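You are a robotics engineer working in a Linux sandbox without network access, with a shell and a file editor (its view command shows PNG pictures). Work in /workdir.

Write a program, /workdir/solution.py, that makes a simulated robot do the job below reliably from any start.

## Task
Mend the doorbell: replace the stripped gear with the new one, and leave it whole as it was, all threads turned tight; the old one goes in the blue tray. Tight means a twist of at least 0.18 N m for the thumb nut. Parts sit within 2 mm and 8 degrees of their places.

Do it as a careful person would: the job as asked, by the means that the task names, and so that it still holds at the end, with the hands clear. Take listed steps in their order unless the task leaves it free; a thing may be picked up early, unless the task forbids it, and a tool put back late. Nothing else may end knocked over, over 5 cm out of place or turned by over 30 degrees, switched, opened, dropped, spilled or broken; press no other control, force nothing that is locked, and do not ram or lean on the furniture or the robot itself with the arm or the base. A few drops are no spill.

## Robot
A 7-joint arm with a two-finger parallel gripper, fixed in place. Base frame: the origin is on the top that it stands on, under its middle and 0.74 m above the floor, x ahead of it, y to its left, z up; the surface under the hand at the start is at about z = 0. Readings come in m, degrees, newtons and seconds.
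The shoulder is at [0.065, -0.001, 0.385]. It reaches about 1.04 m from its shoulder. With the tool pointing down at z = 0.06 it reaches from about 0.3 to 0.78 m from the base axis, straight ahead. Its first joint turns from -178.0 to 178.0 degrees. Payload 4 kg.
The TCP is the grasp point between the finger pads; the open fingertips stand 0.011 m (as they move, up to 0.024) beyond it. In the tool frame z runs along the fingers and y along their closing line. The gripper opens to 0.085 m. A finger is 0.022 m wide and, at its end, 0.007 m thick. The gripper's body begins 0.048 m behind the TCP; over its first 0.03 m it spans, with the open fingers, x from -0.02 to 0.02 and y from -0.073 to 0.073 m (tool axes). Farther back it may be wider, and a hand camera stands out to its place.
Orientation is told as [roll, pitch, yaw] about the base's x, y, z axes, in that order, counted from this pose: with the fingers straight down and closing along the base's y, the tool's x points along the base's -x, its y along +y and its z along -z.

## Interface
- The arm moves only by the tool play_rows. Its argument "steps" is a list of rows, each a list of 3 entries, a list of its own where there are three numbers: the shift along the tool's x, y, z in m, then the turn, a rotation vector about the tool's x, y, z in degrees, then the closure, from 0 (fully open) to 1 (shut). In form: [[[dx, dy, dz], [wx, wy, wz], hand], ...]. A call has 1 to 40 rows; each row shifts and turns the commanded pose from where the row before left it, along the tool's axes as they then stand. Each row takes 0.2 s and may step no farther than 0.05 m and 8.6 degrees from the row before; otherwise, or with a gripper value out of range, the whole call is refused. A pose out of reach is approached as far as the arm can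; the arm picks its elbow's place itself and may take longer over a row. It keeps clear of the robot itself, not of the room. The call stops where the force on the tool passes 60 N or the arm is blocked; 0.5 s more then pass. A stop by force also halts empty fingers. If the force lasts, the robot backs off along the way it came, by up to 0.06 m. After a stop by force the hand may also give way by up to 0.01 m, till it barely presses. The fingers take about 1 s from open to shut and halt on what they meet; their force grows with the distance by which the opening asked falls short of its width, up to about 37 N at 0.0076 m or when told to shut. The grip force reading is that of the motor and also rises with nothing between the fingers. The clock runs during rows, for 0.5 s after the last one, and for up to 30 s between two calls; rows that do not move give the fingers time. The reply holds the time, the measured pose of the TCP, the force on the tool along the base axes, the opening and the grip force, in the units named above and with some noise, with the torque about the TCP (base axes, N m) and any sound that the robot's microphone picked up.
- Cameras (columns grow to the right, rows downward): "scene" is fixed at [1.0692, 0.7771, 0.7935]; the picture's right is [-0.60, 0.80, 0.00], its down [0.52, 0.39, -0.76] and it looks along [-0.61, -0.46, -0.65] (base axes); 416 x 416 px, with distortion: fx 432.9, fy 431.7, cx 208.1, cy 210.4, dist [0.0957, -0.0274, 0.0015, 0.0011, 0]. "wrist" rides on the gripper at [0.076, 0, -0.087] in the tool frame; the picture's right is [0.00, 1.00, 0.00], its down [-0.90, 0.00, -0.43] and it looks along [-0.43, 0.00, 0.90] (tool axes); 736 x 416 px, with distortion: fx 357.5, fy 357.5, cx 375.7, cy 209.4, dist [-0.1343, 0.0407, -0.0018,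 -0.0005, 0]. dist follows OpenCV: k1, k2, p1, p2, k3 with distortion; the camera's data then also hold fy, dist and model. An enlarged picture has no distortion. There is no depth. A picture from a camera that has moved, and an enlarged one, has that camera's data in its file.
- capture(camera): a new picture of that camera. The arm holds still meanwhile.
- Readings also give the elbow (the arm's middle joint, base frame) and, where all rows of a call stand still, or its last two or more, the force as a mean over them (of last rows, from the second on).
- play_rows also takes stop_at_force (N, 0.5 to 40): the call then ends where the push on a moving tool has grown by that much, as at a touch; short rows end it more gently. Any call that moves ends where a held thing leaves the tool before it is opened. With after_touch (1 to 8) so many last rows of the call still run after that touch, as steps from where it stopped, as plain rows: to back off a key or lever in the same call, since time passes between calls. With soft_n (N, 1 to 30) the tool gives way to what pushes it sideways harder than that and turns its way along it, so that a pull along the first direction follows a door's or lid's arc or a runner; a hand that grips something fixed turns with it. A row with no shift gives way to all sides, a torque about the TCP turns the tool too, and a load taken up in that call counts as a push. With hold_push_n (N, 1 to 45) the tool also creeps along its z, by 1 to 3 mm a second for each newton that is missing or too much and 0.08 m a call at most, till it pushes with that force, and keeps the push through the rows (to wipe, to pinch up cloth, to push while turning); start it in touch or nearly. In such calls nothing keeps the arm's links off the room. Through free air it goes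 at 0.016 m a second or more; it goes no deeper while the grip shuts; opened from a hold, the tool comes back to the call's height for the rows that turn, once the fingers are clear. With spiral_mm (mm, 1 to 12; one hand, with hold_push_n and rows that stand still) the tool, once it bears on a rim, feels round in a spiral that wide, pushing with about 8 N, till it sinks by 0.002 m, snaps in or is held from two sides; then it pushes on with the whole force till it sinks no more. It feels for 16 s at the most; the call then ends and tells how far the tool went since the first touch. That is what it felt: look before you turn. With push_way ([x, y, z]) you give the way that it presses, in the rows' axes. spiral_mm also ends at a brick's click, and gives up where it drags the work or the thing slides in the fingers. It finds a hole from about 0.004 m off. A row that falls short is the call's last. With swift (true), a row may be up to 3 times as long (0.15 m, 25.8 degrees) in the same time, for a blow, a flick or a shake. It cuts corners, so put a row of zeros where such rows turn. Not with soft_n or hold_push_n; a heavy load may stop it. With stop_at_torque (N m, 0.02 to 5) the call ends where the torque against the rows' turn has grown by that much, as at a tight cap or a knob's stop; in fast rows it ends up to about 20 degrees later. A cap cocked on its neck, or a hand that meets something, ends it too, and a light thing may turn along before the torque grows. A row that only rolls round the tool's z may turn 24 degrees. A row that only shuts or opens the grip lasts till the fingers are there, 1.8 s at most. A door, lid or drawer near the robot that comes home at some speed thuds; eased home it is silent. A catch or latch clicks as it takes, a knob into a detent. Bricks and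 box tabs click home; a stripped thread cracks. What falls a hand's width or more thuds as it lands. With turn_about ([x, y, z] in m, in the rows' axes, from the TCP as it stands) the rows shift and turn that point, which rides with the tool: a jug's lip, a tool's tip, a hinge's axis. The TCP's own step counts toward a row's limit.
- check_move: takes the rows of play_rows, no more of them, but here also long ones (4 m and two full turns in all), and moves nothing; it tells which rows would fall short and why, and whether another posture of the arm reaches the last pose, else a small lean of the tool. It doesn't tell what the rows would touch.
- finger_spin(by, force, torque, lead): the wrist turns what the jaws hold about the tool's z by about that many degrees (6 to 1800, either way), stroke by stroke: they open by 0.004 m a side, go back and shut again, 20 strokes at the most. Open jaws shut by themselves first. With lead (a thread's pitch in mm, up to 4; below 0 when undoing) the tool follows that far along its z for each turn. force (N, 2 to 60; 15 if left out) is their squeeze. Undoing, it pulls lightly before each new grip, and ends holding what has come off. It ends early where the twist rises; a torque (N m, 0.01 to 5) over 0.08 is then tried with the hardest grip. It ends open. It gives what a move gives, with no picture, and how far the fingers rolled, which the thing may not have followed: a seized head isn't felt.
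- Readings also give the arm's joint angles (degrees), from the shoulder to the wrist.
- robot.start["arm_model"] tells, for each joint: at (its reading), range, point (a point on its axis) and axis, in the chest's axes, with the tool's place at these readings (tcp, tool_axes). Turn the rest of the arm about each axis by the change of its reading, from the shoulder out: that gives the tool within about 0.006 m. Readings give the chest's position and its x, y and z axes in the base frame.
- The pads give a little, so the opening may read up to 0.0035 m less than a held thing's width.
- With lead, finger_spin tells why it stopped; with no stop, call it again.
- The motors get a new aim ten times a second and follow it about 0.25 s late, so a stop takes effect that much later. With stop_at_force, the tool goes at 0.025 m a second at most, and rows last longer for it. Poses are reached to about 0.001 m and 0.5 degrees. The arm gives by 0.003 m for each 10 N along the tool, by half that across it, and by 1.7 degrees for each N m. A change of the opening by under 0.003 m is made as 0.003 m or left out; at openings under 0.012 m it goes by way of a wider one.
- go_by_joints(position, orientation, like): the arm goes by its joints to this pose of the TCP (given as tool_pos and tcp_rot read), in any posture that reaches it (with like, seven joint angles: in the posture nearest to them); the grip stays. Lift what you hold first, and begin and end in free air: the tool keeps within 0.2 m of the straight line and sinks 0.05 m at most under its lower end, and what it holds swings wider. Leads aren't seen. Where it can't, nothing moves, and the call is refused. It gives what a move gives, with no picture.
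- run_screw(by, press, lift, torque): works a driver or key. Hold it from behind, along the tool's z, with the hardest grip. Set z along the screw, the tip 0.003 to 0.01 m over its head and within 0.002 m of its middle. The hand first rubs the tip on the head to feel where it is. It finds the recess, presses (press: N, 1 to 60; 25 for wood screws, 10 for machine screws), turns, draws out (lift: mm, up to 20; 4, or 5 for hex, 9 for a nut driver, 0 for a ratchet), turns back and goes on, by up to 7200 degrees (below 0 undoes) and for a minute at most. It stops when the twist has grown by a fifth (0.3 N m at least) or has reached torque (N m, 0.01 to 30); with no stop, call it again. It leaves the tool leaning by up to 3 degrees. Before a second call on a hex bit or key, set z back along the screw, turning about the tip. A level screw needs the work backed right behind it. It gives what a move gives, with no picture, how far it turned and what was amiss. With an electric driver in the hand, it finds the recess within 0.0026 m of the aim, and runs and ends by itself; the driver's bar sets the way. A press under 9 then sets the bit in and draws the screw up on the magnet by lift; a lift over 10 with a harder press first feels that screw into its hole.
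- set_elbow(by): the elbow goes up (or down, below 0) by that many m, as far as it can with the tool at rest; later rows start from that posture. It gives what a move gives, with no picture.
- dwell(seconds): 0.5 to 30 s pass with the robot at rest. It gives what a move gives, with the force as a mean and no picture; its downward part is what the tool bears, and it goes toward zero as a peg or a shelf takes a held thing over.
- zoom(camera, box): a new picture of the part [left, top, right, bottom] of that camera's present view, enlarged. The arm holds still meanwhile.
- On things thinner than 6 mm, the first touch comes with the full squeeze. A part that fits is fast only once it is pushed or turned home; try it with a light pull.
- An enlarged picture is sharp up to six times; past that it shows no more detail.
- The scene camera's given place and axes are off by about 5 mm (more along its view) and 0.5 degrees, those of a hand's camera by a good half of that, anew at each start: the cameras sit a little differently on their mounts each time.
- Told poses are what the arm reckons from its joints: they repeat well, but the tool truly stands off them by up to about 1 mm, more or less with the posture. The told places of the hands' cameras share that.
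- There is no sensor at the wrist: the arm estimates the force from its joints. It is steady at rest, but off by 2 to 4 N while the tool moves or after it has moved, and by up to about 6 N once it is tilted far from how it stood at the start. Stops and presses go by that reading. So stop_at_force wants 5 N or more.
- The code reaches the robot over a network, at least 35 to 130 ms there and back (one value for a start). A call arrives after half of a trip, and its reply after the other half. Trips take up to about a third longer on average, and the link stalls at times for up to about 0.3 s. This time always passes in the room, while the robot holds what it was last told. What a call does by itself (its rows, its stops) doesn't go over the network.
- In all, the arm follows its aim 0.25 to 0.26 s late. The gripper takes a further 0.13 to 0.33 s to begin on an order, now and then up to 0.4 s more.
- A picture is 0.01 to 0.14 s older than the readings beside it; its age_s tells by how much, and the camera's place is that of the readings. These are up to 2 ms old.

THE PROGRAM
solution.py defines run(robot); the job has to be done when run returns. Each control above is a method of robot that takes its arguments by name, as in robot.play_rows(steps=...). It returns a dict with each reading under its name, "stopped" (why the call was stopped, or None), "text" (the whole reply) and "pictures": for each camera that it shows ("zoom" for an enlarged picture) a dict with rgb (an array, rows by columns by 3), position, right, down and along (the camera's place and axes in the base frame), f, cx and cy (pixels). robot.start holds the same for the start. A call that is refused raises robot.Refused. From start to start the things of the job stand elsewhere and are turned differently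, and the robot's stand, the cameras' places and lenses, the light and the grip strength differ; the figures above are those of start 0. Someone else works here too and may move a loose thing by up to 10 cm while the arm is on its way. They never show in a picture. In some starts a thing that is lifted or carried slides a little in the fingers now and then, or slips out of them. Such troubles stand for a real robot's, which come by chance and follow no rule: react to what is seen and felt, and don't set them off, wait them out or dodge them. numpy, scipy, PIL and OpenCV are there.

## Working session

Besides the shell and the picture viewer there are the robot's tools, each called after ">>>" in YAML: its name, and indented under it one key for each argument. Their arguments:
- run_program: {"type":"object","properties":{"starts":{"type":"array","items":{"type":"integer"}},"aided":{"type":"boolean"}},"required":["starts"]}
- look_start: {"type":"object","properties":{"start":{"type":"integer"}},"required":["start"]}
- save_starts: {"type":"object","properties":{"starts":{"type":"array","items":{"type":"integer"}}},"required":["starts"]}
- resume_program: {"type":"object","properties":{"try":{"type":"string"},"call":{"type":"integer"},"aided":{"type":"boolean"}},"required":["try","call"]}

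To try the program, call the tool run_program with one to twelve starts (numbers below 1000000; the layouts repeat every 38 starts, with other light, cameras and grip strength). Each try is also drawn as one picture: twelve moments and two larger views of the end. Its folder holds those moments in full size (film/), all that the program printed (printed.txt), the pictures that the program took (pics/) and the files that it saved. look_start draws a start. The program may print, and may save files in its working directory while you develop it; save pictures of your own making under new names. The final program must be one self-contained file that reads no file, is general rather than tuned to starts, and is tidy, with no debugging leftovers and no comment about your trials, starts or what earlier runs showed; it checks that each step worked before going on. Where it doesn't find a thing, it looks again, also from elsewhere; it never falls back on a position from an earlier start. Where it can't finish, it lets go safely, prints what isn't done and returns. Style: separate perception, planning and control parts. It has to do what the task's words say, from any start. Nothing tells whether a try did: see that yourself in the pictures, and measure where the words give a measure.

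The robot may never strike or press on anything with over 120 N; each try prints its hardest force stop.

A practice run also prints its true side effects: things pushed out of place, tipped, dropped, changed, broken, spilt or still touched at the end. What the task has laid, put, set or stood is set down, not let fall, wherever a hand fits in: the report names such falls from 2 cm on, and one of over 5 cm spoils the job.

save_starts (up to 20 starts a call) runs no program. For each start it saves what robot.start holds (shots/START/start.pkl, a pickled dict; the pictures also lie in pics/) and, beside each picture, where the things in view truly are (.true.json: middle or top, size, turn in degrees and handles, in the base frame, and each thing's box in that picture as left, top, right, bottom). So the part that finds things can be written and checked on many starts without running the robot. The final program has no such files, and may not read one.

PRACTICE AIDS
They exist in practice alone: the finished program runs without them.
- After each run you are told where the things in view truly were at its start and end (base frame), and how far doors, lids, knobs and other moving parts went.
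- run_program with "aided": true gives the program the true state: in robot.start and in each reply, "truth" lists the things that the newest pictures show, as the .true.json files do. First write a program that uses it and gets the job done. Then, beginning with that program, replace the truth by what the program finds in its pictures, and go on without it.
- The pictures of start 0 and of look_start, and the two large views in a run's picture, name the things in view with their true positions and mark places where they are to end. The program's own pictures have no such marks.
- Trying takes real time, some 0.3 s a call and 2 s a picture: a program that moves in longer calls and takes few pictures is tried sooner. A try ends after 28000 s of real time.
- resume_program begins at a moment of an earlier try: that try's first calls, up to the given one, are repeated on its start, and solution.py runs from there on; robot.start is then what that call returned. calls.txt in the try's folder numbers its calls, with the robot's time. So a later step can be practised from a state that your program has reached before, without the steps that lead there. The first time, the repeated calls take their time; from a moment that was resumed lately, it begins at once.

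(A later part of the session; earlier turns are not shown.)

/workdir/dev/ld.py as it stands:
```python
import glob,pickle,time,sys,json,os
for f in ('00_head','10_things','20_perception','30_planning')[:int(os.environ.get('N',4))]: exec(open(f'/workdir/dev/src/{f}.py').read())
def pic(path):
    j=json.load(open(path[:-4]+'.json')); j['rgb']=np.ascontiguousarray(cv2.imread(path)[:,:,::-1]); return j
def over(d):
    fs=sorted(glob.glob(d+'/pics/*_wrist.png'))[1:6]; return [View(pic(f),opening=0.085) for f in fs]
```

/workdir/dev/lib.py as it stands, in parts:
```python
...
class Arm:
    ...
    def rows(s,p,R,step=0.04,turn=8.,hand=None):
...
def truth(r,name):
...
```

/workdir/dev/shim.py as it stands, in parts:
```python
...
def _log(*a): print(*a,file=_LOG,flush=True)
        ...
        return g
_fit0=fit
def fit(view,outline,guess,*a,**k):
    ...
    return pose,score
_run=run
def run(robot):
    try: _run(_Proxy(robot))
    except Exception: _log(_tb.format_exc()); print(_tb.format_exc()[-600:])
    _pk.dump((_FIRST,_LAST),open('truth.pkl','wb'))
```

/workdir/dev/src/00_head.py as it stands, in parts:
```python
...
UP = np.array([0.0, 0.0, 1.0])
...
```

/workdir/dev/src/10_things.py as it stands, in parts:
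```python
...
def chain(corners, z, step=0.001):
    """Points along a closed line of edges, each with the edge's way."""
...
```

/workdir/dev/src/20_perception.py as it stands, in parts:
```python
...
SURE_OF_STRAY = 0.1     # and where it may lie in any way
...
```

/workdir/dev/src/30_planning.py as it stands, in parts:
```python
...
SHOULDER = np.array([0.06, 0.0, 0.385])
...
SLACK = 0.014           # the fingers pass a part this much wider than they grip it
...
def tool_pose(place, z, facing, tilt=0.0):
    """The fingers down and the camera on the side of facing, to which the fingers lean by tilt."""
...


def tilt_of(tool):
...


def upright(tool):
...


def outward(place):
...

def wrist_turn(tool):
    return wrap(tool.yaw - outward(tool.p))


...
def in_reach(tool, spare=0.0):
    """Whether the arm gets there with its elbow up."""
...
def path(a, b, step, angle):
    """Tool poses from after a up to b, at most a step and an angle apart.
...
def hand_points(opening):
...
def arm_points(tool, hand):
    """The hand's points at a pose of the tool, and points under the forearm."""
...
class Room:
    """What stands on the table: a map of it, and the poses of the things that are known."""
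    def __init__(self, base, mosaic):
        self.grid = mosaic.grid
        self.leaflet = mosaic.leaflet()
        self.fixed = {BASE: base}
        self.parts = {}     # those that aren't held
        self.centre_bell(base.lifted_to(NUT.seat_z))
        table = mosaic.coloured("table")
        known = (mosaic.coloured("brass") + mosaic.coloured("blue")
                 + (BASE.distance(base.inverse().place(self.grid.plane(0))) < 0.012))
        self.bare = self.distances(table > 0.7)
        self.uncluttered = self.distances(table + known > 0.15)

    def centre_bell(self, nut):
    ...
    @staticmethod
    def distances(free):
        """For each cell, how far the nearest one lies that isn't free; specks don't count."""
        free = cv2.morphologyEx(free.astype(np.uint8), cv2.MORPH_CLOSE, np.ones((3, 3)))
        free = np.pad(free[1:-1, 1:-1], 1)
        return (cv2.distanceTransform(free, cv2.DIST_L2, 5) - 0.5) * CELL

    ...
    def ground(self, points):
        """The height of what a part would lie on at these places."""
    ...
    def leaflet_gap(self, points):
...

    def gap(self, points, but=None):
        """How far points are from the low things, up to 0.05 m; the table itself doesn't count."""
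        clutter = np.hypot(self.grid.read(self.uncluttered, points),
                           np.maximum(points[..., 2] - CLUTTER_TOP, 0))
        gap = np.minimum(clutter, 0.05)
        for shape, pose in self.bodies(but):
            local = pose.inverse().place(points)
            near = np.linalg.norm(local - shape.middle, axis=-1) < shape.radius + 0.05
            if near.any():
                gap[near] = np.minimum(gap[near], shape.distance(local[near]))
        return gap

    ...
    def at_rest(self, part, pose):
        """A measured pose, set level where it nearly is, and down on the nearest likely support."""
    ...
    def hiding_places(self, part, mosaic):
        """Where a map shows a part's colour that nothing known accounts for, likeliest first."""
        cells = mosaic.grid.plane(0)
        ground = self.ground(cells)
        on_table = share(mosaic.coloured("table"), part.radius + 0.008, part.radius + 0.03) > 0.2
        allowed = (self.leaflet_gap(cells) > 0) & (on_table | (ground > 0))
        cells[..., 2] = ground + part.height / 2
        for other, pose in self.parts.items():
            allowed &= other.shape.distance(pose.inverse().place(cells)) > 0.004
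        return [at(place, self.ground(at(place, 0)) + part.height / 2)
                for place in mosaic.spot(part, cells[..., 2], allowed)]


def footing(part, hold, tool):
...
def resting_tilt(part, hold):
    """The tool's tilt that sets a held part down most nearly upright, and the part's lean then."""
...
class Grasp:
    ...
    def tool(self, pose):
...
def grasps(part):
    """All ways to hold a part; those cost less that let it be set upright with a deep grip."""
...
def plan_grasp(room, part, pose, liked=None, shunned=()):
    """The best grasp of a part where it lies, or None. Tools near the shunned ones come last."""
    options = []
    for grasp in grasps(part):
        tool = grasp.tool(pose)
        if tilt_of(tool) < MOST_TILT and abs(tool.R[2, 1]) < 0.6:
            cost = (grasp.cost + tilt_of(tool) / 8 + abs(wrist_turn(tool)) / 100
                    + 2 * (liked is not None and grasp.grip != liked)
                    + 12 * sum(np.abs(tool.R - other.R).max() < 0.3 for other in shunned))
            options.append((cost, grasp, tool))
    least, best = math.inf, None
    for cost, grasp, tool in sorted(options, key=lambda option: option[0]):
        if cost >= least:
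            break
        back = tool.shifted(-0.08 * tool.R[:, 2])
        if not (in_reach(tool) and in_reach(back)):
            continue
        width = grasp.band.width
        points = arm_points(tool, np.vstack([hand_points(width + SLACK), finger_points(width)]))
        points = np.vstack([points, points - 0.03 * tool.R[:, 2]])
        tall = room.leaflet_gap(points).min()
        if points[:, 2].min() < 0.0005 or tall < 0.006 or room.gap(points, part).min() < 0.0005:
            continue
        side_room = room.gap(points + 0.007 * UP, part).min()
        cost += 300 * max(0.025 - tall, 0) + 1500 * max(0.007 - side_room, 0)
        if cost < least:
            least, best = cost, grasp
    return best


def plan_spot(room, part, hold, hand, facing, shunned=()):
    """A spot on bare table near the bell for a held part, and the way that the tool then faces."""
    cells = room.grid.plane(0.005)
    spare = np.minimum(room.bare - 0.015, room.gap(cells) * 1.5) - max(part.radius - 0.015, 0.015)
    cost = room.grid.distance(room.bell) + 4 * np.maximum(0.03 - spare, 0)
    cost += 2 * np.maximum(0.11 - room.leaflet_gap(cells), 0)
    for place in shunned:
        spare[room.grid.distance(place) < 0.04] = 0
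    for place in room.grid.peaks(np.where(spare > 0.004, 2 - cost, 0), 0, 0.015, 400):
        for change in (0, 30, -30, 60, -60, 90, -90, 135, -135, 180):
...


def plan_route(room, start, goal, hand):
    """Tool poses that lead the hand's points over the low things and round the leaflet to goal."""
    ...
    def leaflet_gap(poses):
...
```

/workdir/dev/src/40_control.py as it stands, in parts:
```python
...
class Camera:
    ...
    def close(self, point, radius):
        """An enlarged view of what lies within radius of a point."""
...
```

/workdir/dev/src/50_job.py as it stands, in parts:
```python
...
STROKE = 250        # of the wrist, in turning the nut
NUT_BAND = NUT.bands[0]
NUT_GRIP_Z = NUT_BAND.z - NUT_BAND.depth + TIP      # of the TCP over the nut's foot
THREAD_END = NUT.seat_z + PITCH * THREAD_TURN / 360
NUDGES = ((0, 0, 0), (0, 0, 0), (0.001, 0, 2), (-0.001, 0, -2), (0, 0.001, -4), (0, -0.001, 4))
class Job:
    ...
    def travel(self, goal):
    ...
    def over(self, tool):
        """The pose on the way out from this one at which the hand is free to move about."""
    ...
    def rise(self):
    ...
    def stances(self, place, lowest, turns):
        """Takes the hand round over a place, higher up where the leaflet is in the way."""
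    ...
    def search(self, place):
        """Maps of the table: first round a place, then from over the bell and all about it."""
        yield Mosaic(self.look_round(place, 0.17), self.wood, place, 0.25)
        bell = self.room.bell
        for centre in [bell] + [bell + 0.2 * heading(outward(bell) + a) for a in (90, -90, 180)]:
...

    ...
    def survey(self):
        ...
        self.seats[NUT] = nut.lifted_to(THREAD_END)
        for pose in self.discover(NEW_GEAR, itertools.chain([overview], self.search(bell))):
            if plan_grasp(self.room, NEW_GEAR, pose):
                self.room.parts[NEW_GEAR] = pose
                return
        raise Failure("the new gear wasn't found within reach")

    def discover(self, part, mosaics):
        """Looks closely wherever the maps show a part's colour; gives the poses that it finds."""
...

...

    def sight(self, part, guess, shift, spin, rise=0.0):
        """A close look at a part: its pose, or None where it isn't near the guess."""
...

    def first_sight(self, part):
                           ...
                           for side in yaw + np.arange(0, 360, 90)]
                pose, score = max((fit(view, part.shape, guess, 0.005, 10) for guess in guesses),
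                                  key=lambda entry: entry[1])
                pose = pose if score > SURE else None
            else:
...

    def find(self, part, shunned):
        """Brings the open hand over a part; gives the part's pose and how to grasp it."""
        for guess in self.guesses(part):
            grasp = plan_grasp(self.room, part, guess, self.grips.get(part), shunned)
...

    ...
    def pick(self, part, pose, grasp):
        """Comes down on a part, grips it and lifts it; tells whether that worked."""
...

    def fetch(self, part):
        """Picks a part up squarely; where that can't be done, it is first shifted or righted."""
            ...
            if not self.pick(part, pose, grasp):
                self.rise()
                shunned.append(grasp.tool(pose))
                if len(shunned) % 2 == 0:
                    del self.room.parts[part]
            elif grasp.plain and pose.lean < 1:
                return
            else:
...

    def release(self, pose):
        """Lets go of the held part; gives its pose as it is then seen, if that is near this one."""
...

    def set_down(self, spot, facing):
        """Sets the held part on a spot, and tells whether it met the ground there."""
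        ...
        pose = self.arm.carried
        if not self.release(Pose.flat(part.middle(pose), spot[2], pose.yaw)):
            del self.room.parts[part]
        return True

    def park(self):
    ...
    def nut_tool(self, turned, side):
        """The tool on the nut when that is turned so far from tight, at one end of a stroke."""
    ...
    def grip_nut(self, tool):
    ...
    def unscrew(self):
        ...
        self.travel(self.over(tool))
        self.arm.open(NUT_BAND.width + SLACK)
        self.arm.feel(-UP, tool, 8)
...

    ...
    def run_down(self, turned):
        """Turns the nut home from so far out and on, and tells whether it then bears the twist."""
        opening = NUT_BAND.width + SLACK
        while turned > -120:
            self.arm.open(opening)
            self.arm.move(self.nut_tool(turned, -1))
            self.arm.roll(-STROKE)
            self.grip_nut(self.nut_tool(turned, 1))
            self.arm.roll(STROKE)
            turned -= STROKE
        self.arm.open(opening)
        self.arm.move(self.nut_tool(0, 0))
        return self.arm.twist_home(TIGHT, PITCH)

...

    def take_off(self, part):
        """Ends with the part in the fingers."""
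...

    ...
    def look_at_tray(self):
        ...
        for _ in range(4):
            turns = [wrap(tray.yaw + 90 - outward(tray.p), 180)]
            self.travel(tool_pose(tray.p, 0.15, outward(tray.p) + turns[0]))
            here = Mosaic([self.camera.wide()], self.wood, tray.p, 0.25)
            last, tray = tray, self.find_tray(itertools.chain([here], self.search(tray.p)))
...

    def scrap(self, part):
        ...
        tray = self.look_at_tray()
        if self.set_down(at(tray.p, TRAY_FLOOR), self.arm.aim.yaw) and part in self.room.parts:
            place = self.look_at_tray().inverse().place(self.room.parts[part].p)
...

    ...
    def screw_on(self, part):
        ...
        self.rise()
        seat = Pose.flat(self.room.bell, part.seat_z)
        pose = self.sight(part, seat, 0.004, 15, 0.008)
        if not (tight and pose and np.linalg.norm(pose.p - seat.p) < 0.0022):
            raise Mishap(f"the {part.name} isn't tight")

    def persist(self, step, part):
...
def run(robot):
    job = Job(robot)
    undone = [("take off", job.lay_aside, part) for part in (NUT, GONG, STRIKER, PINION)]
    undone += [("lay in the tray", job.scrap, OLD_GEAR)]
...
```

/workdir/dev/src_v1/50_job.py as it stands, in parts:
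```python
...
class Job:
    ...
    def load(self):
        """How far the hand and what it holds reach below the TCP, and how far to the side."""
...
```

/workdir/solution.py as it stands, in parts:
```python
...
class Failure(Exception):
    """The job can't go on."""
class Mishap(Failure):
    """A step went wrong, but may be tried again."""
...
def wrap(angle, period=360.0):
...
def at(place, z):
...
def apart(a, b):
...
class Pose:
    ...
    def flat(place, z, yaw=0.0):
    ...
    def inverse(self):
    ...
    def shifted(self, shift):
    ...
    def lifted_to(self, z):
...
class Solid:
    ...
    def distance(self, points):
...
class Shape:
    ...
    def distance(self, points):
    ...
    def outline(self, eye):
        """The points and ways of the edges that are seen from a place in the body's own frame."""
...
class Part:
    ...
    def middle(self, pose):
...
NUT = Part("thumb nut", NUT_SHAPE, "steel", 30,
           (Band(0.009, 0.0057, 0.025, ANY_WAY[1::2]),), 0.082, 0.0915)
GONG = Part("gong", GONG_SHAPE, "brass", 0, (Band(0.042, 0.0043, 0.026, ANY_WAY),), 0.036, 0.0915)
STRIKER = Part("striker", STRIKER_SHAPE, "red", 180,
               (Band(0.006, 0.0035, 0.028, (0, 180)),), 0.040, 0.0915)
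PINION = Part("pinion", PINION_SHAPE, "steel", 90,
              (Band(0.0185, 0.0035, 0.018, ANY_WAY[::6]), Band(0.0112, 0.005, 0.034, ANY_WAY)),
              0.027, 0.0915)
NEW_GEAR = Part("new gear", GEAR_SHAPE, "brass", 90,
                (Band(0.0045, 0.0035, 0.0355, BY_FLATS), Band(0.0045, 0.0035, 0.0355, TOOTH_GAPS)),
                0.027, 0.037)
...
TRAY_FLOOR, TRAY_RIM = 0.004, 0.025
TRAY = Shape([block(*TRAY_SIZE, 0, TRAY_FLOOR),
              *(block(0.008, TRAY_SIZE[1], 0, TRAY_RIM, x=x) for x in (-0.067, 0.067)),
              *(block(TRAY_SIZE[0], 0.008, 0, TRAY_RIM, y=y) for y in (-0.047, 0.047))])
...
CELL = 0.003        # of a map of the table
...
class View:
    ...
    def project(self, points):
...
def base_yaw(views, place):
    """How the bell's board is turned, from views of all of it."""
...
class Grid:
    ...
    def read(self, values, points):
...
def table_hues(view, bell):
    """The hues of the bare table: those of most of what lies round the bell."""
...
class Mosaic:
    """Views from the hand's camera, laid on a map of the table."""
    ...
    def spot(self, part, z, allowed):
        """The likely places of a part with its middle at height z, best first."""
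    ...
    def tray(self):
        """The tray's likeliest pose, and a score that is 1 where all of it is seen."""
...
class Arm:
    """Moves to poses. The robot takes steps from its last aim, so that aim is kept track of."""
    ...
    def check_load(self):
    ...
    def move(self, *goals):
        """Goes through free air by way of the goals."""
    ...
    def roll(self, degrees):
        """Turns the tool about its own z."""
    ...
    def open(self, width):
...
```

```bash
cd /workdir && python - <<'E'
p='/workdir/dev/src/50_job.py'; s=open(p).read()
def rep(a,b):
    global s
    assert s.count(a)==1,(s.count(a),a); s=s.replace(a,b)
rep('''        opening = NUT_BAND.width + SLACK
        while turned > -120:
            self.arm.open(opening)
            self.arm.move(self.nut_tool(turned, -1))
            self.arm.roll(-STROKE)
            self.grip_nut(self.nut_tool(turned, 1))
            self.arm.roll(STROKE)
            turned -= STROKE
        self.arm.open(opening)
''','''        self.arm.open(NUT_OPENING)
        self.arm.move(self.nut_tool(turned, -1))
        for left in range(turned, -120, -STROKE):
            self.arm.roll(-STROKE)
            self.grip_nut(self.nut_tool(left, 1))
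            self.arm.roll(STROKE)
            self.arm.open(NUT_OPENING)
''')
s=s.replace('self.arm.open(NUT_BAND.width + SLACK)','self.arm.open(NUT_OPENING)')
rep('THREAD_END = ','NUT_OPENING = NUT_BAND.width + SLACK\nTHREAD_END = ')
rep('''        seat = Pose.flat(self.room.bell, part.seat_z)
        pose = self.sight(part, seat, 0.004, 15, 0.008)
        if not (tight and pose and np.linalg.norm(pose.p - seat.p) < 0.0022):
            raise Mishap(f"the {part.name} isn't tight")
''','''        if not tight:
            raise Mishap(f"the {part.name} didn't come tight")
        seat = Pose.flat(self.room.bell, part.seat_z)
        pose = self.sight(part, seat, 0.004, 15, 0.008)
        if not pose or np.linalg.norm(pose.p - seat.p) > 0.0022:
            raise Failure(f"the {part.name} doesn't sit right")
''')
rep('''            turns = [wrap(tray.yaw + 90 - outward(tray.p), 180)]
            self.travel(tool_pose(tray.p, 0.15, outward(tray.p) + turns[0]))
''','''            self.travel(tool_pose(tray.p, 0.15, across(tray)))
''')
rep("self.set_down(at(tray.p, TRAY_FLOOR), self.arm.aim.yaw)","self.set_down(at(tray.p, TRAY_FLOOR), across(tray))")
rep('''        self.rise()
        return self.sight(part, pose, 0.005, 10, 0.008)
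''','''        self.rise()
        seen = self.sight(part, pose, 0.005, 10, 0.008)
        if seen:
            self.room.parts[part] = self.room.at_rest(part, seen)
        return seen
''')
rep('''        if not self.release(Pose.flat(part.middle(pose), spot[2], pose.yaw)):
''','''        if not self.release(Pose.flat(part.middle(pose), spot[2], pose.yaw)) or pose.lean > 25:
''')
open(p,'w').write(s)
p='/workdir/dev/src/30_planning.py'; s=open(p).read()
rep('''def wrist_turn(tool):''','''def across(pose):
    """The way to face, of the two at right angles to a thing's x, that turns the wrist less."""
    return outward(pose.p) + wrap(pose.yaw + 90 - outward(pose.p), 180)


def wrist_turn(tool):''')
rep('''    def gap(self, points, but=None):
        """How far points are from the low things, up to 0.05 m; the table itself doesn't count."""''','''    def gap(self, points, but=None, most=0.01):
        """How far points are from the low things, up to a limit; the table doesn't count."""''')
rep("gap = np.minimum(clutter, 0.05)","gap = np.minimum(clutter, most)")
rep("< shape.radius + 0.05","< shape.radius + most")
rep("spare = np.minimum(room.bare - 0.015, room.gap(cells) * 1.5) - max(part.radius - 0.015, 0.015)","spare = np.minimum(room.bare, room.gap(cells, most=0.1) - 0.012) - max(part.radius, 0.03)")
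rep('''        cells[..., 2] = ground + part.height / 2
        for other, pose in self.parts.items():
            allowed &= other.shape.distance(pose.inverse().place(cells)) > 0.004
        return [at(place, self.ground(at(place, 0)) + part.height / 2)
                for place in mosaic.spot(part, cells[..., 2], allowed)]
''','''        for other, pose in self.parts.items():
            if other.colour == part.colour:
                allowed &= mosaic.grid.distance(other.middle(pose)) > other.radius + 0.008
        return [at(place, self.ground(at(place, 0)) + part.height / 2)
                for place in mosaic.spot(part, ground + part.height / 2, allowed)]
''')
open(p,'w').write(s)
p='/workdir/dev/shim.py'; s=open(p).read()
a=s.index('_fit0=fit'); b=s.index('_run=run')
s=s[:a]+'''_fit0=fit; _loc0=locate
def _note(kind,view,shape,pose,score,t0,extra=''):
    part=[p for p in (NUT,GONG,STRIKER,PINION,NEW_GEAR) if p.shape is shape][0]; nm=part.name.split()[-1]
    ts=[t for n,t in _LAST.items() if nm in n]; e=''; c=part.middle(pose)
    if ts:
        t=min(ts,key=lambda t:apart(t['centre'],c)); e=f"ERR {np.round((c-t['centre'])*1e3,1)} yaw {wrap(pose.yaw-t['yaw'],part.symmetry or 1):.1f} truetilt {t['tilt']}"
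    _log(f'    {kind} {nm} {np.round(pose.p,4)} yaw {pose.yaw:.1f} lean {pose.lean:.1f} score {score:.3f} {extra} cpu {_tm.process_time()-t0:.1f}',e)
    im=view.rgb[:,:,::-1].copy(); rows=shape.outline((view.origin-pose.p)@pose.R)
    for u,v in view.project(pose.place(rows[:,:3])): cv2.circle(im,(int(round(u)),int(round(v))),1,(0,255,0),-1)
    cv2.putText(im,f'{_N[0]} {nm} {score:.3f}',(5,20),0,0.7,(0,255,255),2); cv2.imwrite(f'fit_{_N[0]:03d}.jpg',im)
def fit(view,shape,guess,*a,**k):
    t0=_tm.process_time(); pose,score=_fit0(view,shape,guess,*a,**k); _note('FIT',view,shape,pose,score,t0,f'd {np.round((pose.p-guess.p)*1e3,1)}'); return pose,score
def locate(views,part,middle):
    t0=_tm.process_time(); pose,score=_loc0(views,part,middle); _note('LOC',views[-1],part.shape,pose,score,t0,f'from {np.round(middle,3)}')
    _pk.dump(dict(views=[{k:v for k,v in vars(v).items() if k!='_edges'} for v in views],name=part.name,middle=middle,truth=dict(_LAST)),open(f'loc_{_N[0]:03d}.pkl','wb')); return pose,score
_pg0=plan_grasp
def plan_grasp(room,part,pose,*a):
    t0=_tm.process_time(); g=_pg0(room,part,pose,*a)
    if g: tl=g.tool(pose); _log(f'    GRASP {part.name} lean {pose.lean:.0f} band {part.bands.index(g.band)} grip {g.grip} plain {g.plain} tilt {tilt_of(tl):.0f} rest {np.round(resting_tilt(part,g.hold))} wt {wrist_turn(tl):.0f} cpu {_tm.process_time()-t0:.1f}')
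    else: _log('    GRASP none',part.name)
    return g
_pr0=print
def print(*a,**k): _pr0(*[str(x).replace('Trying again, as the ','').replace(' out of the fingers','') for x in a],**{'end':' ',**k}); _log('    SAY',*a)
'''+s[b:]
s=s.replace("print(_tb.format_exc()[-600:])","_pr0(_tb.format_exc()[-600:])")
open(p,'w').write(s)
E
cat > dev/stress.py <<'E'

# ---- stress: injected drops (development only)
_ST={'rng':None,'done':set()}; _P=float('PROB'); _FORCED=float('FORCED')
_mv0=Arm.move; _fl0=Arm.feel
def _rng(arm):
    if _ST['rng'] is None: _ST['rng']=np.random.default_rng(int(arm.robot.start['pictures']['scene']['f']*1000)+SEED)
    return _ST['rng']
def _key(arm):
    import sys; fr=sys._getframe(2); st=[]
    while fr: st.append(fr.f_code.co_name); fr=fr.f_back
    step=[x for x in st if x in('lay_aside','scrap','put_on','screw_on')]
    return st,(arm.held,step[0] if step else None)
def _drop(arm,how):
    _pr0(f'[{how} {arm.held.name.split()[-1]}]',end=''); _log('    INJECT',how,arm.held.name)
    arm.robot.play_rows(steps=[[[0,0,0],[0,0,0],1-(arm.width+0.02)/0.085]])
    arm.reply=arm.robot.play_rows(steps=[[[0,0,0],[0,0,0],1.0]]); arm.held_width=1; arm.check_load()
def _move(arm,*goals):
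    st,key=_key(arm)
    if arm.held and st[0]=='travel' and key[1] and key not in _ST['done']:
        _ST['done'].add(key); r=_rng(arm)
        if r.random()<_P:
            poses=[arm.aim]
            for g in goals: poses+=path(poses[-1],g,0.02,8)
            k=r.integers(1,len(poses)); _mv0(arm,*poses[1:k+1]); forced=r.random()<_FORCED
            if forced:
                a=arm.aim; T=tool_pose(a.p,a.p[2]+0.01,a.yaw,r.uniform(35,55))
                if in_reach(T) and arm.held is not GONG: _mv0(arm,T)
            _drop(arm,'F' if forced else 'N')
    return _mv0(arm,*goals)
def _feel(arm,way,goal,force,beyond=0.0):
    st,key=_key(arm); key+=('feel',)
    if arm.held and st[0] in('pick','slide_on') and abs(goal.p[2]-arm.aim.p[2])>0.02 and key not in _ST['done']:
        _ST['done'].add(key); r=_rng(arm)
        if r.random()<_P/3:
            _fl0(arm,way,arm.aim.shifted(r.uniform(0.2,0.9)*(goal.p-arm.aim.p)),force); _drop(arm,'L')
    return _fl0(arm,way,goal,force,beyond)
Arm.move=_move; Arm.feel=_feel
E
cat > dev/build.sh <<'E'
#!/bin/bash
# build.sh [shim [prob forced seed]]
cd /workdir; cat dev/src/*.py > solution.py; python -m pyflakes solution.py 2>/dev/null
[ "$1" = shim ] && cat dev/shim.py >> solution.py
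[ -n "$2" ] && sed "s/PROB/$2/; s/'FORCED'/'$3'/; s/SEED/${4:-0}/" dev/stress.py >> solution.py
python -c "import ast;ast.parse(open('solution.py').read())"; wc -l solution.py
E
dev/build.sh shim
cat > dev/t_tmp.py <<'E'
exec(open('dev/ld.py').read())
o=[]
for d in sorted(glob.glob('runs/014_*')):
    T=pickle.load(open(d+'/truth.pkl','rb')); c=np.array(T['brass gong']['centre'][:2]); views=over(d)
    wood=np.median([table_hues(v,c) for v in views],0); m=Mosaic(views,wood,c,0.45); room=Room(Pose.flat(c,0,base_yaw(views,c)),m); room.fixed[TRAY],ts=m.tray()
    g=Pose.flat(T['new gear']['centre'],0,T['new gear']['yaw']); hp=room.hiding_places(NEW_GEAR,m); room.parts[NEW_GEAR]=g; t0=time.time()
    gr=plan_grasp(room,NEW_GEAR,g); tl=gr.tool(g); t1=time.time()
    im=cv2.cvtColor(np.clip(room.bare*2500+60*(room.uncluttered>0),0,255).astype(np.uint8),cv2.COLOR_GRAY2BGR); px=lambda p:tuple(np.rint((p[:2]-m.grid.xy[0,0])/CELL).astype(int).tolist())
    for part in (NUT,GONG,STRIKER,PINION):
        hold=[x for x in grasps(part) if x.plain][0].hold; room.parts.pop(part,None)
        try: s,f=plan_spot(room,part,hold,hand_points(0.03),outward(c))
        except Failure as e: print(e); continue
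        room.parts[part]=Pose.flat(s,0); cv2.circle(im,px(s),int(part.radius/CELL),(0,0,255),1)
    t2=time.time()
    for p in arm_points(tl,hand_points(0.049)): cv2.circle(im,px(p),0,(255,0,0) if p[2]<0.27 else (255,200,0),-1)
    r=plan_route(room,tool_pose(c,0.13,outward(c)),tl.lifted_to(0.085),hand_points(0.049))
    for a,b in zip(r,r[1:]): cv2.line(im,px(a.p),px(b.p),(0,200,0),1)
    print(d[9:],[round(apart(p,g.p),3) for p in hp],gr.plain,gr.grip,round(tilt_of(tl)),round(wrist_turn(tl)),len(r),round(max(x.p[2] for x in r),2),np.round([t1-t0,t2-t1,time.time()-t2],1)); o.append(im[::-1])
cv2.imwrite('dev/a.png',np.vstack([np.hstack(o[k:k+4]) for k in range(0,len(o),4)]))
E
python dev/t_tmp.py
```

```text
1710 solution.py
start0 [0.003] False 146.25 20 2 3 0.13 [0.2 3.1 0. ]
start1 [0.002, 0.235] True 191.25 0 -4 3 0.13 [0.  2.8 0. ]
start10 [0.001] False 78.75 10 0 3 0.13 [0.1 2.6 0. ]
start11 [0.001] True 11.25 0 -26 3 0.13 [0.  2.7 0. ]
start2 [0.002] False 146.25 10 -23 3 0.13 [0.1 3.  0. ]
start3 [0.001, 0.372] False 56.25 10 -3 3 0.13 [0.1 2.7 0. ]
start4 [0.001] False 56.25 30 -4 3 0.13 [0.1 2.5 0. ]
start5 [0.002] False 56.25 10 -8 3 0.13 [0.1 2.9 0. ]
start6 [0.001] True 348.75 0 115 3 0.13 [0.  3.3 0. ]
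start7 [0.001] False 101.25 10 4 3 0.13 [0.1 2.7 0. ]
start8 [0.002] True 11.25 0 -55 3 0.13 [0.  2.5 0. ]
start9 [0.003] True 11.25 0 -15 3 0.13 [0.  2.4 0. ]
```

View /workdir/dev/a.png

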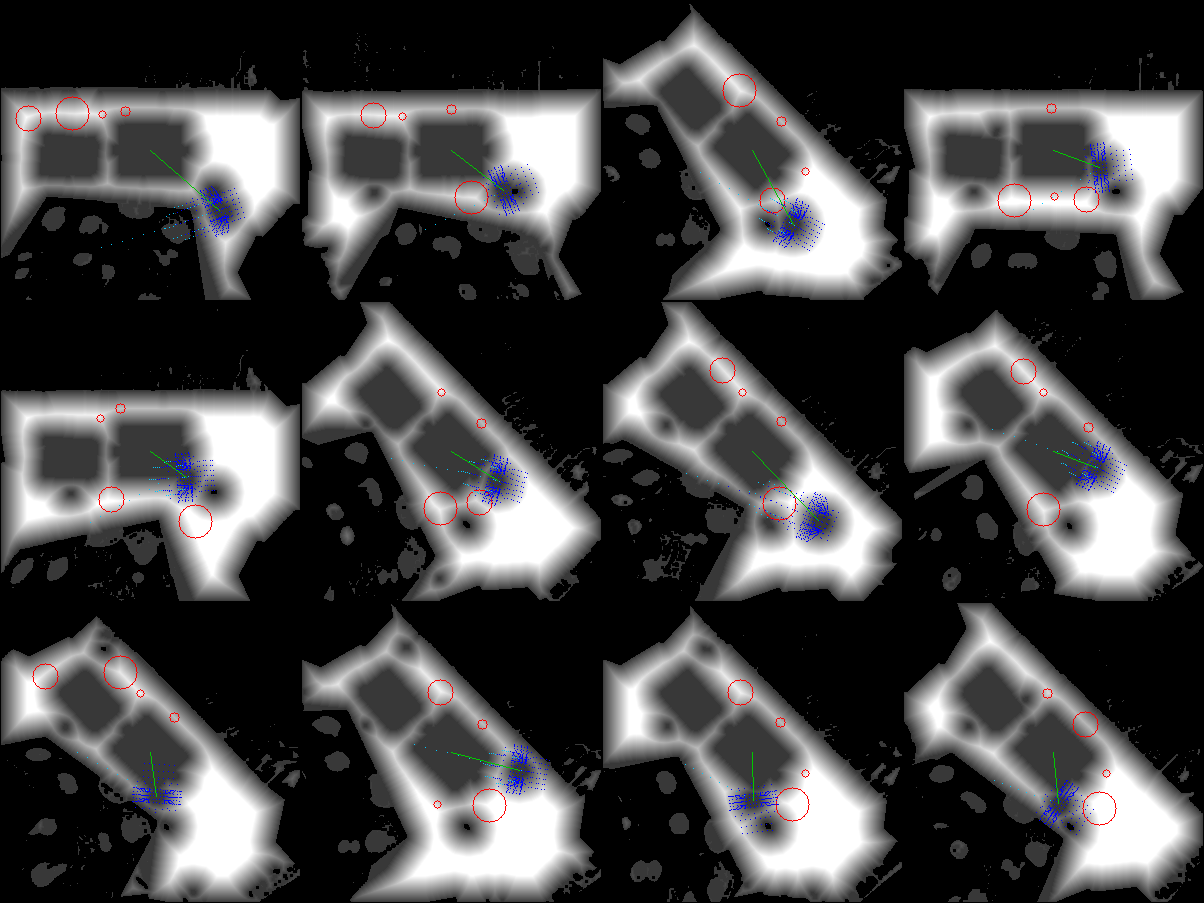

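```bash
cd /workdir && python - <<'E'
p='/workdir/dev/src/30_planning.py'; s=open(p).read()
def rep(a,b):
    global s
    assert s.count(a)==1,(s.count(a),a); s=s.replace(a,b)
rep('''        self.bare = self.distances(table > 0.7)
        self.uncluttered = self.distances(table + known > 0.15)
''','''        self.bare = self.distances(table > 0.7, 3)
        self.uncluttered = self.distances(table + known > 0.15, 3)
        self.inland = self.distances(table + known > 0.5, 9)     # from the table's edge and big things
''')
rep('''    def distances(free):
        """For each cell, how far the nearest one lies that isn't free; specks don't count."""
        free = cv2.morphologyEx(free.astype(np.uint8), cv2.MORPH_CLOSE, np.ones((3, 3)))''','''    def distances(free, speck):
        """For each cell, how far the nearest patch lies that isn't free and is no mere speck."""
        free = cv2.morphologyEx(free.astype(np.uint8), cv2.MORPH_CLOSE, np.ones((speck, speck)))''')
rep('''    cost += 2 * np.maximum(0.11 - room.leaflet_gap(cells), 0)
''','''    cost += 2 * np.maximum(0.13 - room.inland, 0)
''')
open(p,'w').write(s)
p='/workdir/dev/t_tmp.py'; s=open(p).read()
rep("    for part in (NUT,GONG,STRIKER,PINION):\n","""    print('   r',round(apart(g.p,SHOULDER),3),[(in_reach(x.tool(g)),round(room.leaflet_gap(arm_points(x.tool(g),hand_points(0.0495))).min(),3),round(room.gap(x.tool(g).place(hand_points(0.0495))+0.007*UP,NEW_GEAR).min(),4)) for x in grasps(NEW_GEAR) if x.plain][::2]) if not gr.plain else 0
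    for part in (NUT,GONG,STRIKER,PINION):\n""")
s=s.replace("np.clip(room.bare*2500+60*(room.uncluttered>0),0,255)","np.clip(room.inland*1500+60*(room.bare>0),0,255)")
s="import numpy; numpy.set_printoptions(legacy='1.25')\n"+s
open(p,'w').write(s)
E
python dev/t_tmp.py
```

```text
   r 0.774 [(False, 0.012, 0.01), (False, 0.031, 0.01), (False, 0.038, 0.01), (False, 0.031, 0.01)]
start0 [0.003] False 146.25 20 2 3 0.13 [0.2 3.3 0. ]
start1 [0.002, 0.235] True 191.25 0 -4 3 0.13 [0.  2.7 0. ]
   r 0.717 [(False, 0.157, 0.01), (False, 0.175, 0.01), (False, 0.157, 0.01), (False, 0.144, 0.01)]
start10 [0.001] False 78.75 10 0 3 0.13 [0.1 2.3 0. ]
start11 [0.001] True 11.25 0 -26 3 0.13 [0.  2.6 0. ]
   r 0.718 [(False, 0.08, -0.0034), (False, 0.096, 0.01), (False, 0.133, -0.0034), (False, 0.096, 0.01)]
start2 [0.002] False 146.25 10 -23 3 0.13 [0.1 2.8 0. ]
   r 0.726 [(False, 0.171, 0.01), (False, 0.171, 0.01), (False, 0.171, 0.01), (False, 0.171, 0.01)]
start3 [0.001, 0.372] False 56.25 10 -3 3 0.13 [0.1 2.5 0. ]
   r 0.823 [(False, 0.152, 0.01), (False, 0.152, 0.01), (False, 0.152, 0.01), (False, 0.14, 0.01)]
start4 [0.001] False 56.25 30 -4 3 0.13 [0.  2.4 0. ]
   r 0.742 [(False, 0.212, 0.01), (False, 0.223, -0.0002), (False, 0.212, 0.01), (False, 0.197, -0.0002)]
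start5 [0.002] False 56.25 10 -8 3 0.13 [0.1 2.8 0. ]
start6 [0.001] True 348.75 0 115 3 0.13 [0.  2.9 0. ]
   r 0.731 [(False, 0.284, 0.01), (False, 0.284, 0.01), (False, 0.284, 0.01), (False, 0.284, 0.01)]
start7 [0.001] False 101.25 10 4 3 0.13 [0.1 2.5 0. ]
start8 [0.002] True 11.25 0 -55 3 0.13 [0.  2.5 0. ]
start9 [0.003] True 11.25 0 -15 3 0.13 [0.  2.3 0. ]
```

View /workdir/dev/a.png

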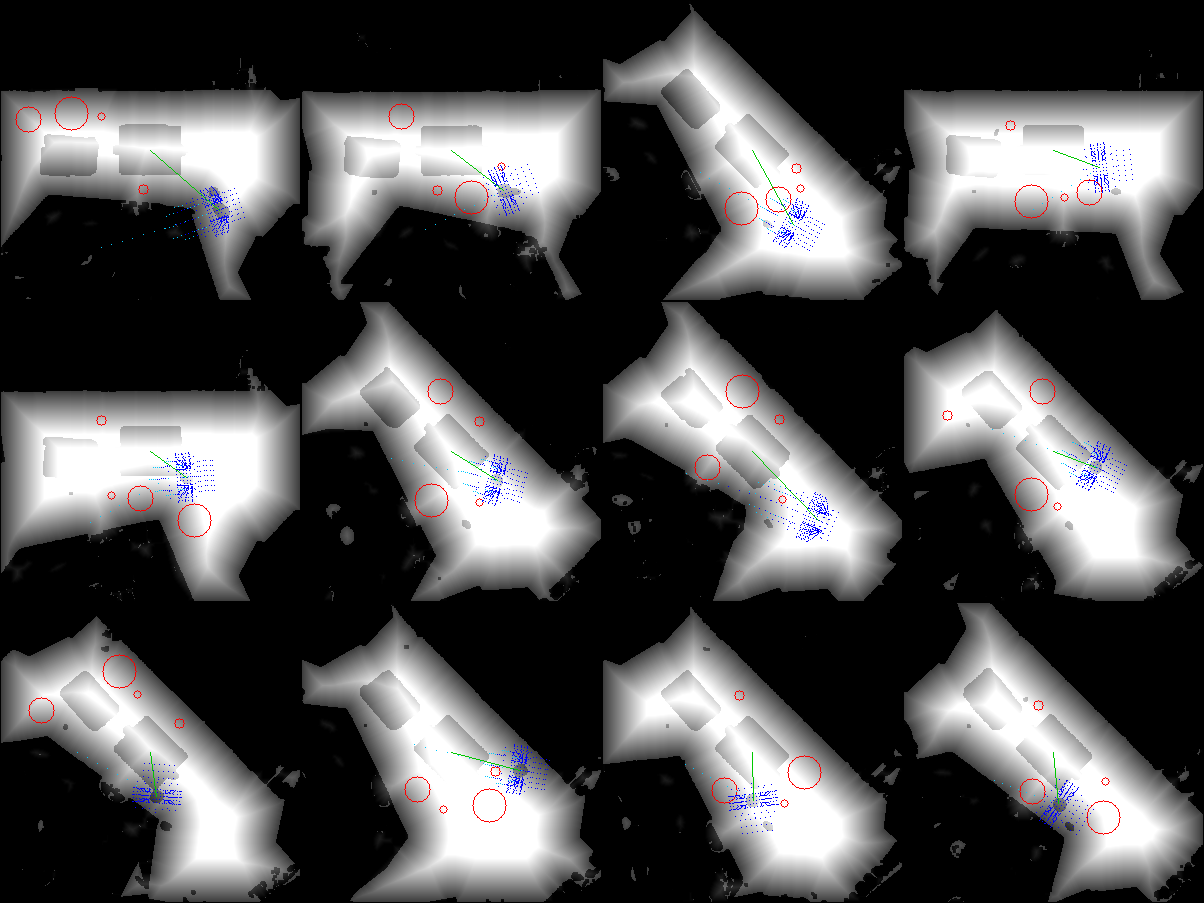

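```bash
cd /workdir && python - <<'E'
p='/workdir/dev/src/50_job.py'; s=open(p).read()
def rep(a,b):
    global s
    assert s.count(a)==1,(s.count(a),a); s=s.replace(a,b)
rep('''        for pose in self.discover(NEW_GEAR, itertools.chain([overview], self.search(bell))):
            if plan_grasp(self.room, NEW_GEAR, pose):
                self.room.parts[NEW_GEAR] = pose
                return
        raise Failure("the new gear wasn't found within reach")
''','')
a=s.index('    def discover('); b=s.index('    def sight(')
s=s[:a]+'''    def inspect(self, part, point):
        """Looks from three sides for a part that lies in any way near a point."""
        views = [self.camera.close(point + 0.01 * UP, part.shape.radius + 0.02)
                 for _ in self.stances(point, 0.15, (120, 0, -120))]
        pose, score = best(locate(views, part, point + rise * UP) for rise in (0.005, 0.022))
        return self.room.at_rest(part, pose) if score > SURE_OF_STRAY else None

    def guesses(self, part):
        """Where a part may lie: first where it was last seen, then wherever a search finds it."""
        last = self.room.parts.pop(part, None)
        yield last
        for mosaic in self.search((last or self.arm.aim).p):
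            for point in self.room.hiding_places(part, mosaic):
                yield self.inspect(part, point)

'''+s[b:]
rep('''                pose, score = max((fit(view, part.shape, guess, 0.005, 10) for guess in guesses),
                                  key=lambda entry: entry[1])
''','''                pose, score = best(fit(view, part.shape, guess, 0.005, 10) for guess in guesses)
''')
rep('''    def find(self, part, shunned):''','''    def find(self, part, shunned=()):''')
rep("for guess in self.guesses(part):","for guess in filter(None, self.guesses(part)):")
rep("self.wood, place, 0.25)\n        bell","self.wood, place, 0.3)\n        bell")
a=s.index('    def fetch('); b=s.index('    def release(')
s=s[:a]+'''    def pick_up(self, part):
        """Picks a part up in whatever way it can, and tells whether that is fit to put it on."""
        if self.arm.held:
            self.park()
        shunned = []
        for _ in range(6):
            pose, grasp = self.find(part, shunned)
            if self.pick(part, pose, grasp):
                return grasp.plain and pose.lean < 1
            self.rise()
            shunned.append(grasp.tool(pose))
            if len(shunned) % 2 == 0:
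                del self.room.parts[part]
        raise Failure(f"the {part.name} couldn't be picked up")

    def fetch(self, part):
        """Picks a part up squarely; where it lies badly, it is first shifted or stood upright."""
        if not any(self.pick_up(part) for _ in range(6)):
            raise Failure(f"the {part.name} couldn't be stood upright")

'''+s[b:]
rep('''    def take_off(self, part):''','''    def get_ready(self, part):
        _, grasp = self.find(part)
        if not grasp.plain:
            self.pick_up(part)
            self.park()

    def take_off(self, part):''')
rep('''    undone = [("take off", job.lay_aside''','''    undone = [("find", job.get_ready, NEW_GEAR)]
    undone += [("take off", job.lay_aside''')
open(p,'w').write(s)
p='/workdir/dev/src/20_perception.py'; s=open(p).read()
rep('''def fit(view''','''def best(fits):
    return max(fits, key=lambda entry: entry[1])


def fit(view''')
open(p,'w').write(s)
p='/workdir/dev/src/30_planning.py'; s=open(p).read()
rep("least, best = math.inf, None","least, chosen = math.inf, None"); rep("least, best = cost, grasp\n    return best","least, chosen = cost, grasp\n    return chosen")
open(p,'w').write(s)
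E
dev/build.sh shim
```

```text
1715 solution.py
```

>>> run_program:
  starts: [4,18]
  aided: true

```text
start 4: the program crashed; ended at 0 s after 0 calls; force stops 0; side effects: none; picture: runs/023_start4/film.png
truly, at the start (base frame, m): new gear middle [0.839, -0.266, 0.004], turned -79.0 degrees; brass gong middle [0.636, -0.057, 0.059], turned 135.0 degrees; thumb nut middle [0.636, -0.057, 0.094], turned 135.0 degrees; scrap top [0.46, 0.092, 0.004], turned 131.0 degrees; leaflet middle [0.391, -0.207, 0.133], turned 151.0 degrees; blue tray middle [0.46, 0.092, 0.013], turned 131.0 degrees
truly, at the end (base frame, m): new gear middle [0.839, -0.266, 0.004], turned -79.0 degrees; brass gong middle [0.636, -0.057, 0.059], turned 135.0 degrees; thumb nut middle [0.636, -0.057, 0.094], turned 135.0 degrees; scrap top [0.46, 0.092, 0.004], turned 131.0 degrees; leaflet middle [0.391, -0.207, 0.133], turned 151.0 degrees; blue tray middle [0.46, 0.092, 0.013], turned 131.0 degrees
n _log
    def _log(*a): print(*a,file=_LOG,flush=True)
                  ~~~~~^^^^^^^^^^^^^^^^^^^^^^^^^
  File "solution.py", line 1710, in print
    def print(*a,**k): _pr0(*[str(x).replace('Trying again, as the ','').replace(' out of the fingers','') for x in a],**{'end':' ',**k}); _log('    SAY',*a)
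                                                                                                                                           ~~~~^^^^^^^^^^^^^^
  File "solution.py", line 1667, in _log
    def _log(*a): print(*a,file=_LOG,flush=True)
                  ~~~~~^^^^^^^^^^^^^^^^^^^^^^^^^
  File "solution.py", line 1710, in print
    def print(*a,**k): _pr0(*[str(x).replace('Trying again, as the ','').replace(' out of the fingers','') for x in a],**{'end':' ',**k}); _log('    SAY',*a)
                                                                                                                                           ~~~~^^^^^^^^^^^^^^
  File "solution.py", line 1667, in _log
    def _log(*a): print(*a,file=_LOG,flush=True)
                  ~~~~~^^^^^^^^^^^^^^^^^^^^^^^^^
  File "solution.py", line 1710, in print
    def print(*a,**k): _pr0(*[str(x).replace('Trying again, as the ','').replace(' out of the fingers','') for x in a],**{'end':' ',**k}); _log('    SAY',*a)
                                                                                                                                           ~~~~^^^^^^^^^^^^^^
  File "solution.py", line 1667, in _log
    def _log(*a): print(*a,file=_LOG,flush=True)
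                  ~~~~~^^^^^^^^^^^^^^^^^^^^^^^^^
  File "solution.py", line 1710, in print
    def print(*a,**k): _pr0(*[str(x).replace('Trying again, as the ','').replace(' out of the fingers','') for x in a],**{'end':' ',**k}); _log('    SAY',*a)
                                                                                                                                           ~~~~^^^^^^^^^^^^^^
  File "solution.py", line 1667, in _log
    def _log(*a): print(*a,file=_LOG,flush=True)
                  ~~~~~^^^^^^^^^^^^^^^^^^^^^^^^^
  File "solution.py", line 1710, in print
    def print(*a,**k): _pr0(*[str(x).replace('Trying again, as the ','').replace(' out of the fingers','') for x in a],**{'end':' ',**k}); _log('    SAY',*a)
                                                                                                                                           ~~~~^^^^^^^^^^^^^^
RecursionError: maximum recursion depth exceeded

start 18: the program crashed; ended at 0 s after 0 calls; force stops 0; side effects: none; picture: runs/023_start18/film.png
truly, at the start (base frame, m): new gear middle [0.588, -0.095, 0.004], turned 132.0 degrees; brass gong middle [0.495, -0.127, 0.059], turned 135.0 degrees; thumb nut middle [0.495, -0.127, 0.094], turned 135.0 degrees; scrap top [0.318, 0.021, 0.004], turned 131.0 degrees; blue tray middle [0.318, 0.021, 0.013], turned 131.0 degrees; leaflet middle [0.354, -0.361, 0.133], turned 127.0 degrees
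truly, at the end (base frame, m): new gear middle [0.588, -0.095, 0.004], turned 132.0 degrees; brass gong middle [0.495, -0.127, 0.059], turned 135.0 degrees; thumb nut middle [0.495, -0.127, 0.094], turned 135.0 degrees; scrap top [0.318, 0.021, 0.004], turned 131.0 degrees; blue tray middle [0.318, 0.021, 0.013], turned 131.0 degrees; leaflet middle [0.354, -0.361, 0.133], turned 127.0 degrees
n _log
    def _log(*a): print(*a,file=_LOG,flush=True)
                  ~~~~~^^^^^^^^^^^^^^^^^^^^^^^^^
  File "solution.py", line 1710, in print
    def print(*a,**k): _pr0(*[str(x).replace('Trying again, as the ','').replace(' out of the fingers','') for x in a],**{'end':' ',**k}); _log('    SAY',*a)
                                                                                                                                           ~~~~^^^^^^^^^^^^^^
  File "solution.py", line 1667, in _log
    def _log(*a): print(*a,file=_LOG,flush=True)
                  ~~~~~^^^^^^^^^^^^^^^^^^^^^^^^^
  File "solution.py", line 1710, in print
    def print(*a,**k): _pr0(*[str(x).replace('Trying again, as the ','').replace(' out of the fingers','') for x in a],**{'end':' ',**k}); _log('    SAY',*a)
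                                                                                                                                           ~~~~^^^^^^^^^^^^^^
  File "solution.py", line 1667, in _log
    def _log(*a): print(*a,file=_LOG,flush=True)
                  ~~~~~^^^^^^^^^^^^^^^^^^^^^^^^^
  File "solution.py", line 1710, in print
    def print(*a,**k): _pr0(*[str(x).replace('Trying again, as the ','').replace(' out of the fingers','') for x in a],**{'end':' ',**k}); _log('    SAY',*a)
                                                                                                                                           ~~~~^^^^^^^^^^^^^^
  File "solution.py", line 1667, in _log
    def _log(*a): print(*a,file=_LOG,flush=True)
                  ~~~~~^^^^^^^^^^^^^^^^^^^^^^^^^
  File "solution.py", line 1710, in print
    def print(*a,**k): _pr0(*[str(x).replace('Trying again, as the ','').replace(' out of the fingers','') for x in a],**{'end':' ',**k}); _log('    SAY',*a)
                                                                                                                                           ~~~~^^^^^^^^^^^^^^
  File "solution.py", line 1667, in _log
    def _log(*a): print(*a,file=_LOG,flush=True)
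                  ~~~~~^^^^^^^^^^^^^^^^^^^^^^^^^
  File "solution.py", line 1710, in print
    def print(*a,**k): _pr0(*[str(x).replace('Trying again, as the ','').replace(' out of the fingers','') for x in a],**{'end':' ',**k}); _log('    SAY',*a)
                                                                                                                                           ~~~~^^^^^^^^^^^^^^
RecursionError: maximum recursion depth exceeded
```

```bash
cd /workdir && sed -i 's/^def _log(\*a): print(\*a,file=_LOG,flush=True)/_pr0=print\ndef _log(*a): _pr0(*a,file=_LOG,flush=True)/' dev/shim.py && python - <<'E'
p='/workdir/dev/shim.py'; s=open(p).read()
i=s.rindex('_pr0=print\n'); s=s[:i]+s[i+len('_pr0=print\n'):]; open(p,'w').write(s)
E
grep -c '_pr0=print' dev/shim.py; dev/build.sh shim
```

```text
1
1715 solution.py
```

>>> run_program:
  starts: [4,18]
  aided: true

```text
start 4: the program ran to its end; ended at 658 s after 364 calls; force stops 0; side effects: none; picture: runs/024_start4/film.png
truly, at the start (base frame, m): new gear middle [0.839, -0.266, 0.004], turned -79.0 degrees; brass gong middle [0.636, -0.057, 0.059], turned 135.0 degrees; thumb nut middle [0.636, -0.057, 0.094], turned 135.0 degrees; scrap top [0.46, 0.092, 0.004], turned 131.0 degrees; leaflet middle [0.391, -0.207, 0.133], turned 151.0 degrees; blue tray middle [0.46, 0.092, 0.013], turned 131.0 degrees
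truly, at the end (base frame, m): brass gong middle [0.637, -0.057, 0.059], turned 135.0 degrees; thumb nut middle [0.636, -0.057, 0.094], turned -52.0 degrees; stripped gear middle [0.459, 0.094, 0.008], turned -149.0 degrees; scrap top [0.46, 0.092, 0.004], turned 131.0 degrees; leaflet middle [0.391, -0.207, 0.133], turned 151.0 degrees; blue tray middle [0.46, 0.092, 0.013], turned 131.0 degrees
striker doesn't sit right. The doorbell is mended.

start 18: the program ran to its end; ended at 703 s after 372 calls; force stops 0; side effects: none; picture: runs/024_start18/film.png
truly, at the start (base frame, m): new gear middle [0.588, -0.095, 0.004], turned 132.0 degrees; brass gong middle [0.495, -0.127, 0.059], turned 135.0 degrees; thumb nut middle [0.495, -0.127, 0.094], turned 135.0 degrees; scrap top [0.318, 0.021, 0.004], turned 131.0 degrees; blue tray middle [0.318, 0.021, 0.013], turned 131.0 degrees; leaflet middle [0.354, -0.361, 0.133], turned 127.0 degrees
truly, at the end (base frame, m): brass gong middle [0.496, -0.128, 0.059], turned 134.0 degrees; thumb nut middle [0.495, -0.127, 0.094], turned -30.0 degrees; stripped gear middle [0.319, 0.02, 0.008], turned -149.0 degrees; scrap top [0.318, 0.021, 0.004], turned 131.0 degrees; leaflet middle [0.354, -0.361, 0.133], turned 127.0 degrees; blue tray middle [0.318, 0.021, 0.013], turned 131.0 degrees
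The doorbell is mended.
```

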